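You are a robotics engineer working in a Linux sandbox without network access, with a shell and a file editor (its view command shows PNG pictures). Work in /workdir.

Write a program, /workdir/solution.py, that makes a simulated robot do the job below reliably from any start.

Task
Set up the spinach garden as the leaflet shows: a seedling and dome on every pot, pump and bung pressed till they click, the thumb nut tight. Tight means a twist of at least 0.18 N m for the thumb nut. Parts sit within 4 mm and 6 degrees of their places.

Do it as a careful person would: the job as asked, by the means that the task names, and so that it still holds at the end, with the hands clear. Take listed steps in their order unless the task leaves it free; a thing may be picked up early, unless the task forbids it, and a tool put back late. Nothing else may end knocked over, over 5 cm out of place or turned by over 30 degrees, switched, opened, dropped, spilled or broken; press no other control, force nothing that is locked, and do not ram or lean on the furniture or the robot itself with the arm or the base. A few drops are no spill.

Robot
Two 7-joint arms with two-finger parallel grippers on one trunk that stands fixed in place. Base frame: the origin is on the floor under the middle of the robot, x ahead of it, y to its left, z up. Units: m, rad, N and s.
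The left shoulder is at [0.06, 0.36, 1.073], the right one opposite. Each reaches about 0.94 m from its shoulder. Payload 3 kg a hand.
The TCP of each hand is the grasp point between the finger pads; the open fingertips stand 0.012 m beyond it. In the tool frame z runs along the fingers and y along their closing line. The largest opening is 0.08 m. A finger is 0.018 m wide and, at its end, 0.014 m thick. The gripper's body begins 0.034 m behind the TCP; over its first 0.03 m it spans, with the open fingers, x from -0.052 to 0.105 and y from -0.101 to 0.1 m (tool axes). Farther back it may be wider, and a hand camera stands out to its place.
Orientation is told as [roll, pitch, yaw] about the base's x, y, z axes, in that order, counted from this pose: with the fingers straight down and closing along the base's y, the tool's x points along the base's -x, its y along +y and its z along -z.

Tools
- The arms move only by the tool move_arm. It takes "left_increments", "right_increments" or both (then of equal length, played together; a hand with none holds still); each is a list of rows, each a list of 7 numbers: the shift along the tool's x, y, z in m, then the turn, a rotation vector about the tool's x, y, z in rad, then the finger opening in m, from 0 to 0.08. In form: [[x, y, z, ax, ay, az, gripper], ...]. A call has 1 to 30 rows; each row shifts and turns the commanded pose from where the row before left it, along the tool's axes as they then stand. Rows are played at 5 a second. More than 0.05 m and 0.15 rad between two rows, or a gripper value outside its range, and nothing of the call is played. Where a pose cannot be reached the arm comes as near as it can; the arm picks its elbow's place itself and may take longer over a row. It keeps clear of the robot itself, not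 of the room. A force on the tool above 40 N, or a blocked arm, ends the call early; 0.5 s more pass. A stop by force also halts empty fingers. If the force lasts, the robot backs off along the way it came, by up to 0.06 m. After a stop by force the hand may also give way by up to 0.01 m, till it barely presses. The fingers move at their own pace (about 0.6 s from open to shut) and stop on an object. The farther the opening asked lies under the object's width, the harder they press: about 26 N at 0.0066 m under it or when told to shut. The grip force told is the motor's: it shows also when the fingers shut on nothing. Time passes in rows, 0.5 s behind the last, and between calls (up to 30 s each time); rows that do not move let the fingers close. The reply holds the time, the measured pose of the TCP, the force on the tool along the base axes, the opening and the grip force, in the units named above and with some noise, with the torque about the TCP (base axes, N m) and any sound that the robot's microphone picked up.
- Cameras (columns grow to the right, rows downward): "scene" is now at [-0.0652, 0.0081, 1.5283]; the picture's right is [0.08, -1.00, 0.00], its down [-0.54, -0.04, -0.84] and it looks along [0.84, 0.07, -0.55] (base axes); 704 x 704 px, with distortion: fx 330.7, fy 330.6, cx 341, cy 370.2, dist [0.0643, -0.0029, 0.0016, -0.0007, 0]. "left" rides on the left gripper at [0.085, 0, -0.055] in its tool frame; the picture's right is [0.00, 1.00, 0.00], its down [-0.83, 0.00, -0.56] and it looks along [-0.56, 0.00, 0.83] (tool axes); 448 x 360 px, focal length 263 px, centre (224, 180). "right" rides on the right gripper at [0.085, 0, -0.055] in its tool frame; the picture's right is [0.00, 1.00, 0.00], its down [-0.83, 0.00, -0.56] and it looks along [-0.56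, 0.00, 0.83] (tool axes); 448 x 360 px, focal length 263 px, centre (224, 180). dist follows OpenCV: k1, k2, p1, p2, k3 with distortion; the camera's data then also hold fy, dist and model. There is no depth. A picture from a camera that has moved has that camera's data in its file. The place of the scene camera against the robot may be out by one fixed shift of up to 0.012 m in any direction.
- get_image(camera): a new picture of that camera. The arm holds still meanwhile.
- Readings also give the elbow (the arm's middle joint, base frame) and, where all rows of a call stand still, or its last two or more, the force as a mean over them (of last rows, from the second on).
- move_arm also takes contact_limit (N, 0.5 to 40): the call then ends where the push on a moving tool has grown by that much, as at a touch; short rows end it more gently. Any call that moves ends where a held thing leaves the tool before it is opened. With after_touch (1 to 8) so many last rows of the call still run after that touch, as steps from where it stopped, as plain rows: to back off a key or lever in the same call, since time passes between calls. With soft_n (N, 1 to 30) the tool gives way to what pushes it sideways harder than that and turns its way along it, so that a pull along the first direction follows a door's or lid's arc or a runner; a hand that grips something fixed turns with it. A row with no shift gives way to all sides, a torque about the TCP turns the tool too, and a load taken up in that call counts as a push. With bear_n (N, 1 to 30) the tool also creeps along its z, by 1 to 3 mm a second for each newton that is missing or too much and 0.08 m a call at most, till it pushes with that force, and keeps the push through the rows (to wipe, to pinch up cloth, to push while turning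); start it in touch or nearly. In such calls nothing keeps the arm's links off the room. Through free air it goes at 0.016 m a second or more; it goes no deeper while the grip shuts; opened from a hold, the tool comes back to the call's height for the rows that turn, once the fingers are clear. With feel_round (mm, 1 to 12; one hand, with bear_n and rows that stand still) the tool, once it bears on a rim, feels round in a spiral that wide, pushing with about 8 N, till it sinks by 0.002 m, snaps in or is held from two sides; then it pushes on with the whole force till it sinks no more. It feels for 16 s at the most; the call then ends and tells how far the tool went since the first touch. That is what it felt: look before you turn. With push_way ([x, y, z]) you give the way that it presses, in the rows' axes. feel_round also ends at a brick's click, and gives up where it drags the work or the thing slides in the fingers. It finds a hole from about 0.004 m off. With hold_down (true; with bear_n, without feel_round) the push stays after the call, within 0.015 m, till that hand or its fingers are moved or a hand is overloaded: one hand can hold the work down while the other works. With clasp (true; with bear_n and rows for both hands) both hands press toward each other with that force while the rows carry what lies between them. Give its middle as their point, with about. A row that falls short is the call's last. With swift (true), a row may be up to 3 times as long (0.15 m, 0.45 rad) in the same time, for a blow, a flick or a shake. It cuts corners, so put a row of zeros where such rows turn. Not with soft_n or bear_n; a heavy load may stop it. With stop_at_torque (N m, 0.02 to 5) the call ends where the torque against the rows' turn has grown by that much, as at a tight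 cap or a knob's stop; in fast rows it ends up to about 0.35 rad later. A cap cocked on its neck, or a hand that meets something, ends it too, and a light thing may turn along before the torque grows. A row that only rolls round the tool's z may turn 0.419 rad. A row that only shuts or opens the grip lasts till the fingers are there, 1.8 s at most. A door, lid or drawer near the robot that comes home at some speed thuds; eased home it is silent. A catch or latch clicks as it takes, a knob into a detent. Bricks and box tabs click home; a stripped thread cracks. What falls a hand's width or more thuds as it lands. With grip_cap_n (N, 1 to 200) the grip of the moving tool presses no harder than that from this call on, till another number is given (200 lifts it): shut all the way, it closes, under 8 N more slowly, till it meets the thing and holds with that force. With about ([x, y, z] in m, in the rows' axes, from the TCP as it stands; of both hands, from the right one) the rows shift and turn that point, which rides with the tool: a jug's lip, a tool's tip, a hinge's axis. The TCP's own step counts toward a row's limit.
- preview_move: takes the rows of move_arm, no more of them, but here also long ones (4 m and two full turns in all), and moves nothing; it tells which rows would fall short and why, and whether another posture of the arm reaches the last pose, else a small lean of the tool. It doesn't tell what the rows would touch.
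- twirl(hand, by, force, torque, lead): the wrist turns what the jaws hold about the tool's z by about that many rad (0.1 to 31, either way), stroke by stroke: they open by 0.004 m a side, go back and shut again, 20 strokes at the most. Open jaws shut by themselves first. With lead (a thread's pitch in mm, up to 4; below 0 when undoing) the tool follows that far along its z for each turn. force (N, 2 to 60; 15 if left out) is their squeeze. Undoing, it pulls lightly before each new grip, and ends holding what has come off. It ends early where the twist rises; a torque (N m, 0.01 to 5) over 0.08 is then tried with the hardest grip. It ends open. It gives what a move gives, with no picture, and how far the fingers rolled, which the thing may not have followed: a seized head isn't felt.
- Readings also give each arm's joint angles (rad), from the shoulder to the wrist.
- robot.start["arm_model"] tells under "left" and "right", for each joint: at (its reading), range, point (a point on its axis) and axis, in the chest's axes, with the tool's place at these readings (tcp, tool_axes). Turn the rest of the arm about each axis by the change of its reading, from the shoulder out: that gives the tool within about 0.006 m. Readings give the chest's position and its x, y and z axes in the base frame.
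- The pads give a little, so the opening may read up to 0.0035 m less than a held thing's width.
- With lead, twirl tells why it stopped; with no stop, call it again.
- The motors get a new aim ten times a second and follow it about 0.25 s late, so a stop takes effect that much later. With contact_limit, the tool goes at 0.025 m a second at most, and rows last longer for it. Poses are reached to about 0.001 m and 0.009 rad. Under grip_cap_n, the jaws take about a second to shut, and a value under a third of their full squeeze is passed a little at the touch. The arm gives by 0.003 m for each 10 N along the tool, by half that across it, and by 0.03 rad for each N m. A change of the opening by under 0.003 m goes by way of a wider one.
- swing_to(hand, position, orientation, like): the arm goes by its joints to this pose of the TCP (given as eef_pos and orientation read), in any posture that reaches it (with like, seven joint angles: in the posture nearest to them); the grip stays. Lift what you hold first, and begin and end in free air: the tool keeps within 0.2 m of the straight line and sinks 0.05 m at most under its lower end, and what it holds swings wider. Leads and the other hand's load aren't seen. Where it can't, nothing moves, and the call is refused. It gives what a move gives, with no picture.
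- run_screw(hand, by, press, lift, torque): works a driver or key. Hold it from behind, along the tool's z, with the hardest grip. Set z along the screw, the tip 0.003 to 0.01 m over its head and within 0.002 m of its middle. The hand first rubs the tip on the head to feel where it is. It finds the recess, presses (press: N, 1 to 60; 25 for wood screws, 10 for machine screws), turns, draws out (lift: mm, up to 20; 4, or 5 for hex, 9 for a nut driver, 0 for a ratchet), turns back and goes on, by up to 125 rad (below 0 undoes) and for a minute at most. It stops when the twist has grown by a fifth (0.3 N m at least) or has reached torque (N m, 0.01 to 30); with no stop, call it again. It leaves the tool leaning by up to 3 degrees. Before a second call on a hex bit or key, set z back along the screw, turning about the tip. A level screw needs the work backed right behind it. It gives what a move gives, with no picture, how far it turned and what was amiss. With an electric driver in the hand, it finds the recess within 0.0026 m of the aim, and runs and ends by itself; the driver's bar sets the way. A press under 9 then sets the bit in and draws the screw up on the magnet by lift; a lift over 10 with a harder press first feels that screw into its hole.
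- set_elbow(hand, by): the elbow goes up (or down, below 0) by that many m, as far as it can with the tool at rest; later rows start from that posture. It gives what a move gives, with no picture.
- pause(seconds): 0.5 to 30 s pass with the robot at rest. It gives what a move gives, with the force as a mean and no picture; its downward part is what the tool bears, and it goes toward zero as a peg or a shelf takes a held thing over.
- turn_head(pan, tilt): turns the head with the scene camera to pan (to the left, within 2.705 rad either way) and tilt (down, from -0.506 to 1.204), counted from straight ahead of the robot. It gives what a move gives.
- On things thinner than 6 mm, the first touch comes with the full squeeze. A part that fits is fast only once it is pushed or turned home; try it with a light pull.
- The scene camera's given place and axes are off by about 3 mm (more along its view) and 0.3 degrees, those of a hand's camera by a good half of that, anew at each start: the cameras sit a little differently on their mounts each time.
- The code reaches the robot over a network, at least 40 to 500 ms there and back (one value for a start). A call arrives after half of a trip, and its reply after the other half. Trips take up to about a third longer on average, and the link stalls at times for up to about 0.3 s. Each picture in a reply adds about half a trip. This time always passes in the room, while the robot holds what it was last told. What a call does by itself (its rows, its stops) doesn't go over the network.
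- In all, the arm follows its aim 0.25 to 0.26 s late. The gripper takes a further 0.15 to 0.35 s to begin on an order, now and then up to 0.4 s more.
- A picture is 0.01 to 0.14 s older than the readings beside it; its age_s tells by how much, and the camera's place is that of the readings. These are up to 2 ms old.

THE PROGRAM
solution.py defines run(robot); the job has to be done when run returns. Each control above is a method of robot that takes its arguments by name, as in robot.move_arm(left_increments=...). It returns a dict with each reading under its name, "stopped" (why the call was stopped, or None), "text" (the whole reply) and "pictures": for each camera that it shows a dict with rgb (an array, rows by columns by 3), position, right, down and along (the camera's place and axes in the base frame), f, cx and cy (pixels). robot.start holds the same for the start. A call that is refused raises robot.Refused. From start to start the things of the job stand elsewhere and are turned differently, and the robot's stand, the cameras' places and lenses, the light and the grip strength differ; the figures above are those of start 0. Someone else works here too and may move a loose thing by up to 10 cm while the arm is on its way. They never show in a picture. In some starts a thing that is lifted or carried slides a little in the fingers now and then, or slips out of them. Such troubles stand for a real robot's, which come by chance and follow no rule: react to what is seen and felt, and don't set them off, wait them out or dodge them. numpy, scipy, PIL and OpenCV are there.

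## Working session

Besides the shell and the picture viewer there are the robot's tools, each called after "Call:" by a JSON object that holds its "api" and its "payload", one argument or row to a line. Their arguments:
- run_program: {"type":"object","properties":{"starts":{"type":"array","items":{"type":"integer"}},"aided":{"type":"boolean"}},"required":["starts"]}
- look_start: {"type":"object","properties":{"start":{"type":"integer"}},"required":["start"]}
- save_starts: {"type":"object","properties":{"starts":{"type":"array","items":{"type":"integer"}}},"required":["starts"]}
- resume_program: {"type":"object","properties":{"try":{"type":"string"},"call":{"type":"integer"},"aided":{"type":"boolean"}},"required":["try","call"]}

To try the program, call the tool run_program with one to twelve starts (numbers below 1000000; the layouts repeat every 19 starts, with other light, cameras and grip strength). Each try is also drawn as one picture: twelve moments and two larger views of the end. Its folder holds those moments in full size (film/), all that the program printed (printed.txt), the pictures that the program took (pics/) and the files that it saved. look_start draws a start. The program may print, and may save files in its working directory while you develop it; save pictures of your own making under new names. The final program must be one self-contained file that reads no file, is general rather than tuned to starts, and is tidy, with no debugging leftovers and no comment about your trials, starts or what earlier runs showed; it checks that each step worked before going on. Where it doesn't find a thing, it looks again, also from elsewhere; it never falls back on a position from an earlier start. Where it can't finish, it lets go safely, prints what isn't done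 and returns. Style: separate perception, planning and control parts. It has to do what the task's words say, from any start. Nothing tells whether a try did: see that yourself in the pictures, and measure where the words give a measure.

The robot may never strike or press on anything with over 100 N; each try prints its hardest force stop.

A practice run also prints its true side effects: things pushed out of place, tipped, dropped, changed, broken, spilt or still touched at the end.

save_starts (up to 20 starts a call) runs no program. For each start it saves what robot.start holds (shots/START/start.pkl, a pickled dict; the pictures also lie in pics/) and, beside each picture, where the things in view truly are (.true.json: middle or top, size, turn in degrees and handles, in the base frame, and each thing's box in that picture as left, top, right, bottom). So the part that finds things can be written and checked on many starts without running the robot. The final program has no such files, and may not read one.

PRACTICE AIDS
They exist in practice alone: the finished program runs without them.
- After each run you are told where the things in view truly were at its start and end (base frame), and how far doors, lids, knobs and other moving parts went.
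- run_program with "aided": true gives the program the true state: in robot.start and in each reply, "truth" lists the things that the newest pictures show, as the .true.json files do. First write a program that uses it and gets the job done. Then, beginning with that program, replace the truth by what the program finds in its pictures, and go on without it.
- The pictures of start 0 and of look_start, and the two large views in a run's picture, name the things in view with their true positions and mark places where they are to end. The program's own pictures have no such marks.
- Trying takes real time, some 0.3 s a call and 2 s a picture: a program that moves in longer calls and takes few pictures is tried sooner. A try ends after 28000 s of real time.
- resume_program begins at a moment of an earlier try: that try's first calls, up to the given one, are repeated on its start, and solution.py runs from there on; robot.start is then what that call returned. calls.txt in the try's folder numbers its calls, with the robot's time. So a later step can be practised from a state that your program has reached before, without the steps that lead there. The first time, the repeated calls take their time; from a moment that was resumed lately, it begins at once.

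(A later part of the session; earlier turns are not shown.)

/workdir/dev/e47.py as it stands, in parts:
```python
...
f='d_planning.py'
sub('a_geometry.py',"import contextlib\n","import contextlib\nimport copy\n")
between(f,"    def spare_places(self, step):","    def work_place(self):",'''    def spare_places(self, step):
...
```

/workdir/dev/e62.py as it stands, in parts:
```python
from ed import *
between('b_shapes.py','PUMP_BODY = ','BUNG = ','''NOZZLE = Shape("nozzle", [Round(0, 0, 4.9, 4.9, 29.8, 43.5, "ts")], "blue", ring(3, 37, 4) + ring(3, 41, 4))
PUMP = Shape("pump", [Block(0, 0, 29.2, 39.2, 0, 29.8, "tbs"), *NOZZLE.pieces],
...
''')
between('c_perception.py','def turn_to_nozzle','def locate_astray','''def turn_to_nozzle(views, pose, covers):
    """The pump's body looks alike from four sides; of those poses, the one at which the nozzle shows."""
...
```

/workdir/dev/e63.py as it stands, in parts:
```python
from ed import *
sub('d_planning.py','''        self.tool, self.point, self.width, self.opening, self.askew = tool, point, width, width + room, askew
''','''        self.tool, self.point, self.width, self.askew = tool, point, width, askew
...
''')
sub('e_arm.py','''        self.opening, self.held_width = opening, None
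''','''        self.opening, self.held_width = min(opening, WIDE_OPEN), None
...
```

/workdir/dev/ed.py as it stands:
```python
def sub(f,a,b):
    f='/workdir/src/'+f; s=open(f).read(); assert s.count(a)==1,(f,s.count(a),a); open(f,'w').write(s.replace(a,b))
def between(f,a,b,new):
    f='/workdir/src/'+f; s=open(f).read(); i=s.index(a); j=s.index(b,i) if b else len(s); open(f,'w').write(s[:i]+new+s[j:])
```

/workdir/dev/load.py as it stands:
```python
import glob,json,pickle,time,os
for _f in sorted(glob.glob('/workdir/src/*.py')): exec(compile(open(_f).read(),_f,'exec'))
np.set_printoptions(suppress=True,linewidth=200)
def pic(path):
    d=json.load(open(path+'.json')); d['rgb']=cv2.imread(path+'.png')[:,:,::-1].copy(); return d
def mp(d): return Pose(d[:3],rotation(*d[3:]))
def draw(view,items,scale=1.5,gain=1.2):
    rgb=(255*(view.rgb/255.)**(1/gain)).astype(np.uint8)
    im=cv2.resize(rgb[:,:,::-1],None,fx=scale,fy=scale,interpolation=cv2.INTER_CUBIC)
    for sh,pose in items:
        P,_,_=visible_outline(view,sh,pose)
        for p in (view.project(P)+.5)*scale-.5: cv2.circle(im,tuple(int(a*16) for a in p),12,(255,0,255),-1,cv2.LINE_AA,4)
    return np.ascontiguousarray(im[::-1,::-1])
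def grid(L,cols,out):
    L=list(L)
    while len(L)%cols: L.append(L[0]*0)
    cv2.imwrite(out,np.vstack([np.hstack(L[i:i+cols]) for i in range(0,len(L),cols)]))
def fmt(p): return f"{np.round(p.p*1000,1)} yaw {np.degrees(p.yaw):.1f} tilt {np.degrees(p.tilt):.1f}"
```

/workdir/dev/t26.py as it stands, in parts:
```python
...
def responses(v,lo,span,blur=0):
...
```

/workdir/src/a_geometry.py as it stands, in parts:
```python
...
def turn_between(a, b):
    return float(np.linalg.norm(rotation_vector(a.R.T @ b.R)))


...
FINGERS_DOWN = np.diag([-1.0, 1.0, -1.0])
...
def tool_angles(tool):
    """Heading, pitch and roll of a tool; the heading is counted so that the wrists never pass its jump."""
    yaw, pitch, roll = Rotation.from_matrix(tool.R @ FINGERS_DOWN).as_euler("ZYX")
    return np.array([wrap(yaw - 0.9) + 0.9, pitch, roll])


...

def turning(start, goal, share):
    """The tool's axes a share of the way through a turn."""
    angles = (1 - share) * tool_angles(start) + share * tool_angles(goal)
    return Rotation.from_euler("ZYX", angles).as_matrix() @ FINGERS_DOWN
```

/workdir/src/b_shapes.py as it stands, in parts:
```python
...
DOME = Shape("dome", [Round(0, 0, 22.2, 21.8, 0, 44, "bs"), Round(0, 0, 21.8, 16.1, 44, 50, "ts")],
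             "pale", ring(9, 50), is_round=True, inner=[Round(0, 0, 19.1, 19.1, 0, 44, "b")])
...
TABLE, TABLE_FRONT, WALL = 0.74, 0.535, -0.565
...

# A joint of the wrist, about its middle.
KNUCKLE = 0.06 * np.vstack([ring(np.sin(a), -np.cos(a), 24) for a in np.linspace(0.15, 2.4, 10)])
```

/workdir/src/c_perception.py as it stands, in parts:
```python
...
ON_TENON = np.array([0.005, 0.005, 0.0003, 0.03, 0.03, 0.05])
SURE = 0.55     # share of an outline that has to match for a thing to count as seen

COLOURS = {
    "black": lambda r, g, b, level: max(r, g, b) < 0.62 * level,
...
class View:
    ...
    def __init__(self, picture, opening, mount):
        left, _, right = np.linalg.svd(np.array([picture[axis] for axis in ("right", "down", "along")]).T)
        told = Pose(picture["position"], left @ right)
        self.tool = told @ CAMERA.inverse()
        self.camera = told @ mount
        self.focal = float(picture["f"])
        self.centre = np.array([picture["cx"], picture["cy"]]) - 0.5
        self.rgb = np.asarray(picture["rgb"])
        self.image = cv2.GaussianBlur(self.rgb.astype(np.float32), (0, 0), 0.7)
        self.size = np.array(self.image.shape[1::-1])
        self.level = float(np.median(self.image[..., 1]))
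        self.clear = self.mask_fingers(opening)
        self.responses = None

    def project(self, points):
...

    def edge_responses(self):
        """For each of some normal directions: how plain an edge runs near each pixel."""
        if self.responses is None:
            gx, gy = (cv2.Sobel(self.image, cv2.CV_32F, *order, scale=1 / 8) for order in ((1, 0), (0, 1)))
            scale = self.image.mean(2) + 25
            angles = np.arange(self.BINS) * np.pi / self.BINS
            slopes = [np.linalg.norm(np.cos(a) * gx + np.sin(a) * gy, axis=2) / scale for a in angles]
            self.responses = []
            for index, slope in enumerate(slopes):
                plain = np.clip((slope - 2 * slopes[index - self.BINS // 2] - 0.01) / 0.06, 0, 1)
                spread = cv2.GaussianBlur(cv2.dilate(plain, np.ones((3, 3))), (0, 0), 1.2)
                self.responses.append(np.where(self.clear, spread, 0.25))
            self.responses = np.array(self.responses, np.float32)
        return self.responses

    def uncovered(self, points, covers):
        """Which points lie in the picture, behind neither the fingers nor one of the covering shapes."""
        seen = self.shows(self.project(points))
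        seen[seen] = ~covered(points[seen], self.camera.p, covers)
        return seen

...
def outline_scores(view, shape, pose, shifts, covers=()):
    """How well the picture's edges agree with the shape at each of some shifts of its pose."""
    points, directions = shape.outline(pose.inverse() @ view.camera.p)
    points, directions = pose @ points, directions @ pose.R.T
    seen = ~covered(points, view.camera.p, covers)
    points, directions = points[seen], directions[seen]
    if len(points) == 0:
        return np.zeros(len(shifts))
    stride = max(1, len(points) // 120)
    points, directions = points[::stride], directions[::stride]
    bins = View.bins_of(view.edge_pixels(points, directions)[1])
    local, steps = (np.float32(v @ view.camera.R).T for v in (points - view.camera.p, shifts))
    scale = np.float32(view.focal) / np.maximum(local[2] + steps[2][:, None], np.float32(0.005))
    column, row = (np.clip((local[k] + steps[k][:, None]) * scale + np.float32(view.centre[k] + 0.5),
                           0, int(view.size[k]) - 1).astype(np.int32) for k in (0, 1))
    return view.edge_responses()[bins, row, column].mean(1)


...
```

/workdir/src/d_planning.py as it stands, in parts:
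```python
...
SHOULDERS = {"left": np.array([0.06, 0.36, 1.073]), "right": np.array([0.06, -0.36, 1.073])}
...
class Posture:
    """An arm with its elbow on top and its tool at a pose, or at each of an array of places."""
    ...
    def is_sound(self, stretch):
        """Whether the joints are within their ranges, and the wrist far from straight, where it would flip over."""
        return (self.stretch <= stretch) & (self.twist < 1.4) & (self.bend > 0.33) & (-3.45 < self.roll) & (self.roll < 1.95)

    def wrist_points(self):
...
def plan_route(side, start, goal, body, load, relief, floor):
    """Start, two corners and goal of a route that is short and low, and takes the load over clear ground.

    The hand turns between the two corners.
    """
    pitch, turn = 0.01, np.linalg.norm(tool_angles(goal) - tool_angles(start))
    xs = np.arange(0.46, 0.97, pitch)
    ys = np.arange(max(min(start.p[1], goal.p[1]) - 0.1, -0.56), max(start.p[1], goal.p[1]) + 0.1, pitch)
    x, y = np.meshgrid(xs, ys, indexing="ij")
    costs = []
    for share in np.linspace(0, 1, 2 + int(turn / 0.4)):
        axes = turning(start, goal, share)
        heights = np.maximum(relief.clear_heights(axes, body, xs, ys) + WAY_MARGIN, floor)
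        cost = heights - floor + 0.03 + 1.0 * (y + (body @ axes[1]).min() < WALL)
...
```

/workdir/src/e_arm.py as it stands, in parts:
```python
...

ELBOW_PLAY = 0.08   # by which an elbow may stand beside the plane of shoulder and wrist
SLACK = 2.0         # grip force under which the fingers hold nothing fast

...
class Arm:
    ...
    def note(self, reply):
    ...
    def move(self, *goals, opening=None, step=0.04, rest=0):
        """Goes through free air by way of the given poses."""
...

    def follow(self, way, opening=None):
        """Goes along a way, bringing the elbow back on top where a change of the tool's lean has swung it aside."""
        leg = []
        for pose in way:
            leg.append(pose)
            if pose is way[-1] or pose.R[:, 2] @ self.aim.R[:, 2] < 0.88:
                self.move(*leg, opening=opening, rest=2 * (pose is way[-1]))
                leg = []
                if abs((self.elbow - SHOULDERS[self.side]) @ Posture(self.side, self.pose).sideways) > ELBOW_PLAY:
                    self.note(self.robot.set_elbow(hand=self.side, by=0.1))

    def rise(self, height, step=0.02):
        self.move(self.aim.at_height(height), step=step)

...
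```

```bash
cd /workdir; cp -r src src_old7; cd dev; cat > e65.py <<'EOF'
from ed import *
# faint edges of the clear domes
sub('c_perception.py','''        self.responses = None
''','''        self.responses = {}
''')
between('c_perception.py','    def edge_responses(self):','    def uncovered(','''    def edge_responses(self, contrast):
        """For each of some normal directions: how near an edge by each pixel comes to this contrast."""
        if contrast not in self.responses:
            gx, gy = (cv2.Sobel(self.image, cv2.CV_32F, *order, scale=1 / 8) for order in ((1, 0), (0, 1)))
            scale = contrast * (self.image.mean(2) + 25)
            angles = np.arange(self.BINS) * np.pi / self.BINS
            slopes = [np.linalg.norm(np.cos(a) * gx + np.sin(a) * gy, axis=2) / scale for a in angles]
            layers = []
            for index, slope in enumerate(slopes):
                plain = np.clip(slope - 2 * slopes[index - self.BINS // 2] - 1 / 6, 0, 1)
                spread = cv2.GaussianBlur(cv2.dilate(plain, np.ones((3, 3))), (0, 0), 1.2)
                layers.append(np.where(self.clear, spread, 0.25))
            self.responses[contrast] = np.array(layers, np.float32)
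        return self.responses[contrast]

''')
sub('c_perception.py','''view.edge_responses()[bins''','''view.edge_responses(FAINT if shape is DOME else CRISP)[bins''')
sub('c_perception.py','''to count as seen
''','''to count as seen
FAINT, CRISP = 0.018, 0.06      # contrasts of the edges of clear and of opaque things
''')
# turns
between('a_geometry.py','def turning(',None,'''def turn_stations(start, goal):
    """Angles through which a tool turns, and how far it has turned at each.

    It leans but little while it swings far round, or the wrist might get straight on the way.
    """
    first, last = tool_angles(start), tool_angles(goal)
    most = np.array([np.inf, 0.3, 0.3]) if abs(last[0] - first[0]) > 0.8 else np.inf
    stations = np.array([first, np.clip(first, -most, most), np.clip(last, -most, most), last])
    return stations, np.r_[0, np.cumsum(np.linalg.norm(np.diff(stations, axis=0), axis=1))]


def turning(start, goal, share):
    """The tool's axes a share of the way through a turn."""
    stations, turned = turn_stations(start, goal)
    angles = [np.interp(share * turned[-1], turned, column) for column in stations.T]
    return Rotation.from_euler("ZYX", angles).as_matrix() @ FINGERS_DOWN
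''')
sub('d_planning.py','''pitch, turn = 0.01, np.linalg.norm(tool_angles(goal) - tool_angles(start))''','''pitch, turn = 0.01, turn_stations(start, goal)[1][-1]''')
sub('d_planning.py','''        """Whether the joints are within their ranges, and the wrist far from straight, where it would flip over."""
        return (self.stretch <= stretch) & (self.twist < 1.4) & (self.bend > 0.33) & (-3.45 < self.roll) & (self.roll < 1.95)
''','''        """Whether the joints are within their ranges, the wrist far from straight, and the forearm off the wall."""
        return ((self.stretch <= stretch) & (self.twist < 1.4) & (-3.45 < self.roll) & (self.roll < 1.95)
                & (self.bend > 0.33) & (self.wrist[..., 1] > WALL + 0.1))
''')
sub('b_shapes.py','''# A joint of the wrist, about its middle.
KNUCKLE = 0.06 *''','''# A joint of the wrist about its middle, with room for the play of the elbow.
KNUCKLE = 0.08 *''')
sub('e_arm.py','''ELBOW_PLAY = 0.08   # by which an elbow may stand beside the plane of shoulder and wrist
''','''ELBOW_PLAY = 0.05   # by which an elbow may stand beside the plane of shoulder and wrist
ELBOW_EDGE = -0.39  # the y beyond which it comes near the wall
''')
between('e_arm.py','    def follow(','    def rise(','''    def follow(self, way, opening=None):
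        """Goes along a way leg by leg, bringing the elbow back on top where a turn of the tool has swung it aside."""
        leg = []
        for pose in way:
            leg.append(pose)
            if pose is way[-1] or turn_between(pose, self.aim) > 0.5:
                self.move(*leg, opening=opening, rest=2 * (pose is way[-1]))
                leg = []
                aside = (self.elbow - SHOULDERS[self.side]) @ Posture(self.side, self.pose).sideways
                if abs(aside) > (ELBOW_PLAY if self.elbow[1] > ELBOW_EDGE else ELBOW_PLAY / 3):
                    self.note(self.robot.set_elbow(hand=self.side, by=0.1))

''')
EOF
python3 e65.py; python3 t25.py dome; python3 t8.py | cut -c1-200; cat dry.py | head -50
```

```text
047_start207 dome 3 t0 v582r:-/0.81 v584r:0/0.77
views 29 found 28 first 28 17s
0 [(0.82, 0.85), (0.84, 1.0), (1.0, 1.0)] []
1 [(0.85, 0.93), (0.87, 1.0), (1.0, 1.0)] []
2 [(0.75, 0.84), (0.86, 0.97), (0.99, 0.93)] []
3 [(0.9, 0.93), (0.81, 1.0), (1.0, 1.0)] []
4 [(0.89, 0.94), (0.9, 1.0), (1.0, 1.0)] []
5 [(0.89, 0.95), (0.85, 1.0), (0.94, 0.93)] []
6 [(0.89, 0.88), (0.89, 1.0), (1.0, 0.95)] []
7 [(0.8, 0.83), (0.84, 1.0), (1.0, 0.9)] []
8 [(0.68, 0.77), (0.89, 1.0), (1.0, 1.0)] []
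9 [(0.92, 0.91), (0.88, 0.96), (0.95, 0.76)] []
10 [(0.91, 0.68), (0.85, 0.92), (0.95, 0.96)] []
11 [(0.8, 0.99), (0.8, 1.0), (0.95, 1.0)] []
12 [(0.91, 0.88), (0.9, 1.0), (1.0, 0.99)] []
13 [(0.85, 1.0), (0.89, 1.0), (0.94, 0.96)] []
14 [(0.81, 0.72), (0.86, 1.0), (1.0, 0.99)] []
15 [(0.73, 0.89), (0.91, 0.97), (1.0, 1.0)] []
16 [(0.93, 0.88), (0.84, 0.98), (0.99, 0.63)] []
17 [(0.85, 0.94), (0.85, 0.99), (0.98, 1.0)] []
18 [(0.92, 1.0), (0.87, 1.0), (1.0, 1.0)] []
"""Kinematic dry run of the whole job: dry.py LAYOUTS SEEDS [move|drop]"""
exec(open("load.py").read())
import sys
LAY=pickle.load(open('lay.pkl','rb'))
class Fake:
    class Refused(Exception): pass
    def __init__(s,n):
        s.start=pickle.load(open(f'/workdir/shots/{n}/start.pkl','rb')); s.r=dict(s.start,left_gripper_force=30,right_gripper_force=30); s.calls=0; s.notes=[]
    def move_arm(s,**k):
        side='left' if 'left_increments' in k else 'right'; job=s.job; arm=job.arms[side]; at=arm.aim; s.calls+=1
        rel=job.layout.relief(job.step,others=[(hand_shape(WIDE_OPEN),o.pose) for o in job.arms.values() if o is not arm]); worst=(0,); 
        where=next((f.name for f in reversed(__import__('traceback').extract_stack()) if 'f_job' in f.filename and f.name!='travel'),'')
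        for row in k[side+'_increments']:
            nxt=at@Pose(row[:3],rotation(*row[3:6])); P=Posture(side,nxt)
            if P.stretch>.7165: s.note(f'REACH {where} {P.stretch:.3f} {np.round(nxt.p,3)}')
            elif not P.is_sound(.72): s.note(f'posture {where} tw{P.twist:.1f} b{P.bend:.2f} r{P.roll:.1f}')
            w=row[6] or arm.held_width or .03; pts=arm_points(side,nxt,w)
            if (nxt@pts)[:,1].min()<WALL-.02: s.note(f'WALL {where}')
            d=rel.depths(nxt@pts).max()
            if arm.held_width and job.grip and where in('carry','set_down','park') and 'contact_limit' not in k and w<.08: d=max(d,rel.depths(nxt@job.grip@job.step.shape.hull).max())
            if d>worst[0] and where not in ('move_tank',): worst=(d,nxt.p)
            at=nxt
        if worst[0]>.001 and where not in ('press_home','tighten','turn_stroke'): s.note(f'HIT {where} {worst[0]*1000:.0f}')
        s.r[side+'_eef_pos']=at.p; s.r[side+'_orientation']=Rotation.from_matrix(at.R@FINGERS_DOWN).as_euler('xyz')
        if row[6]: s.r[side+'_gripper_width']=row[6]
        s.r[side+'_elbow']=SHOULDERS[side]; return s.r
    def note(s,t):
        t=f"{s.job.step.name if s.job.step else '-'}: {t}"
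        if not s.notes or s.notes[-1].split()[:4]!=t.split()[:4]: s.notes.append(t)
class V:
    def __init__(s,t): s.tool=t
Arm.look=lambda a: V(a.pose)
def _grasp(a,w,squeeze=0): a.opening=0.; a.held_width=a.width=w; a.robot.r[a.side+'_gripper_width']=w
Arm.grasp=_grasp
_desc=Arm.descend
def _d(a,*legs,limit=3.):
    if limit==2: _desc(a,(legs[-1][0]+.025,.01)); return True
    return _desc(a,*[(h,.01) for h,_ in legs])
Arm.descend=_d
def _ph(job,step,floor): a=job.arms[step.handling.side]; _desc(a,(floor,.02)); a.clicked=True; return True
Job.press_home=_ph
def _ts(job,arm):
    arm.roll(heading(arm.pose)-NUT_STROKE[1],.15); job.n=getattr(job,'n',0)+1; return job.n>1
Job.turn_stroke=_ts; Job.square_lamp=lambda j,a:None
Imprint=lambda *a: None; Job.check_grip=lambda *a: False; Job.update_tank=lambda *a,**k: 0.; Job.sits=lambda *a: True
Job.find_lamp=lambda *a: Sighting(Pose()); Job.pot_offset=lambda *a: np.zeros(3)
TRUE={}
def locate(view,shape,guess,covers=()):
    t=TRUE.get('p'); return Sighting(guess,1,1) if t is None else Sighting(guess,0,1)
locate_astray=lambda v,o,shape,pose,c: locate(v,shape,pose)
```

```bash
cd /workdir; wc -l src/*.py; cat dev/cov.sh; cd dev; (time timeout 550 python3 dry.py 0-5 1) 2>&1 | tail -40
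```

```text
   129 src/a_geometry.py
   215 src/b_shapes.py
   402 src/c_perception.py
   513 src/d_planning.py
   133 src/e_arm.py
   579 src/f_job.py
  1971 total
#!/bin/bash
# cov.sh N [names]
cd /workdir/dev; (timeout 560 python3 t14.py 1 $1 "$2" > ../tmp/c1.txt &  timeout 560 python3 t14.py 2 $1 "$2" > ../tmp/c2.txt; wait); sort ../tmp/c1.txt ../tmp/c2.txt > ../tmp/c.txt
awk '{c[$1" "$2]++; k[$1]; t++; if($2~/^ok/) g++} END{for(p in k){s=p":"; n=asorti(c,o); for(i=1;i<=n;i++){split(o[i],a," "); if(a[1]==p) s=s" "a[2]"="c[o[i]]}; print s}; print g"/"t}' ../tmp/c.txt 2>/dev/null || cut -d' ' -f1,2 ../tmp/c.txt | uniq -c | awk '{s[$2]=s[$2]" "$3"="$1; t+=$1; if($3~/^ok/) g+=$1} END{for(p in s) print p":"s[p]; print g"/"t}'
0 0 226 30s 
1 0 228 25s 
2 0 226 25s 
3 0 226 25s 
4 0 226 26s 
5 0 226 27s 

real	2m39.042s
user	4m14.063s
sys	0m7.395s
```

```bash
cd /workdir; cat src/e_arm.py
```

```text
# =============================================================================
# Control: one arm
# =============================================================================

ELBOW_PLAY = 0.05   # by which an elbow may stand beside the plane of shoulder and wrist
ELBOW_EDGE = -0.39  # the y beyond which it comes near the wall
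SLACK = 2.0         # grip force under which the fingers hold nothing fast


def rows_between(start, goal, opening, step):
    """Rows of move_arm for a straight way from one tool pose to another."""
    shift, turn = goal.p - start.p, rotation_vector(start.R.T @ goal.R)
    count = int(max(1, np.ceil(np.linalg.norm(shift) / step), np.ceil(np.linalg.norm(turn) / 0.14)))
    return [[*map(float, (start.R @ rotation(*(turn * k / count))).T @ shift / count),
             *map(float, turn / count), float(opening)] for k in range(count)]


class Arm:
    """An arm with its gripper and its hand camera.

    Rows count from the commanded pose, round which the joints stick and slip. So that pose is
    kept as `aim`, and only drawn a little toward each reading.
    """

    def __init__(self, robot, side):
        self.robot, self.side = robot, side
        self.opening = WIDE_OPEN
        self.mount = Pose()
        self.clicked = False
        self.held_width = None
        self.note(robot.start)
        self.aim = self.pose

    def note(self, reply):
        def read(name):
            return reply[f"{self.side}_{name}"]

        self.pose = Pose(read("eef_pos"), Rotation.from_euler("xyz", read("orientation")).as_matrix() @ FINGERS_DOWN)
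        self.width, self.squeeze = read("gripper_width"), read("gripper_force")
        self.twist = -float(self.pose.R[:, 2] @ read("moment"))
        self.elbow, self.stopped = np.array(read("elbow")), reply.get("stopped")
        for sound in re.findall("snap|click|pop", str(reply.get("heard"))):
            self.clicked = sound != "pop"

    def play(self, rows, trim=0.0, **options):
        """Plays rows till one is stopped; `trim` is how far the aim is then drawn toward the reading."""
        for first in range(0, len(rows), 30):
            batch = rows[first:first + 30]
            self.note(self.robot.move_arm(**{f"{self.side}_increments": batch}, **options))
            for row in batch:
                self.aim = self.aim @ Pose(row[:3], rotation(*row[3:6]))
            if self.stopped or np.linalg.norm(self.pose.p - self.aim.p) > 0.008:
                self.aim = self.pose
            if self.held_width:
                self.check_hold()
            if self.stopped:
                return
        error = np.r_[self.pose.p - self.aim.p, rotation_vector(self.pose.R @ self.aim.R.T)]
        self.aim = self.aim.nudged(trim * error, Pose(self.aim.p))

    def check_hold(self):
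        """Makes sure that there is still something between the fingers; slack ones are shut again first."""
        stopped = self.stopped
        if self.squeeze < SLACK and "left the" not in str(stopped):
            self.note(self.robot.move_arm(**{f"{self.side}_increments": self.still(3)}))
            self.stopped = self.stopped or stopped
        if self.width < 0.25 * self.held_width or "left the" in str(self.stopped):
            self.held_width = None
            raise Trouble("it slipped out of the fingers")

    def still(self, count):
        return [[0.0] * 6 + [float(self.opening)]] * count

    def move(self, *goals, opening=None, step=0.04, rest=0):
        """Goes through free air by way of the given poses."""
        if opening is not None:
            self.opening = opening
        at, rows = self.aim, []
        for goal in goals:
            at, rows = goal, rows + rows_between(at, goal, self.opening, step)
        self.play(rows + self.still(rest), trim=0.12)
        if self.stopped or np.linalg.norm(self.pose.p - goals[-1].p) > 0.008:
            raise Trouble(f"the {self.side} arm did not get where it was sent ({self.stopped or 'out of reach'})")

    def follow(self, way, opening=None):
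        """Goes along a way leg by leg, bringing the elbow back on top where a turn of the tool has swung it aside."""
        leg = []
        for pose in way:
            leg.append(pose)
            if pose is way[-1] or turn_between(pose, self.aim) > 0.5:
                self.move(*leg, opening=opening, rest=2 * (pose is way[-1]))
                leg = []
                aside = (self.elbow - SHOULDERS[self.side]) @ Posture(self.side, self.pose).sideways
                if abs(aside) > (ELBOW_PLAY if self.elbow[1] > ELBOW_EDGE else ELBOW_PLAY / 3):
                    self.note(self.robot.set_elbow(hand=self.side, by=0.1))

    def rise(self, height, step=0.02):
        self.move(self.aim.at_height(height), step=step)

    def descend(self, *legs, limit=3.0):
        """Goes straight down leg by leg, each a height and a row length; True if it touched something."""
        at, rows = self.aim, []
        for height, step in legs:
            if height < at.p[2]:
                rows += rows_between(at, at.at_height(height), self.opening, step)
                at = at.at_height(height)
        self.stopped = None
        self.play(rows, trim=0.3, contact_limit=limit)
        if self.stopped:
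            self.aim = at.at_height(self.pose.p[2])
        return bool(self.stopped)

    def roll(self, angle, step, lead=0.0, **options):
        """Turns clockwise about the fingers' axis, following a thread of this pitch."""
        count = int(np.ceil(abs(angle) / step))
        row = [0.0, 0.0, float(lead * angle / count / (2 * np.pi)), 0.0, 0.0, float(angle / count), float(self.opening)]
        self.play([row] * count + self.still(2), **options)

    def set_fingers(self, opening, squeeze=200):
        self.opening, self.held_width = min(opening, WIDE_OPEN), None
        self.play(self.still(1), grip_cap_n=squeeze)

    def grasp(self, width, squeeze=200):
        """Shuts the fingers on a thing of this width; on anything else they open again."""
        opening = self.opening
        self.set_fingers(0.0, squeeze)
        if not -5 * MM < self.width - width < 2.5 * MM:
            self.set_fingers(opening)
            raise Trouble("the fingers did not close on it")
        self.held_width = self.width

    def look(self):
        return View(self.robot.get_image(camera=self.side)["pictures"][self.side], self.width, self.mount)
```

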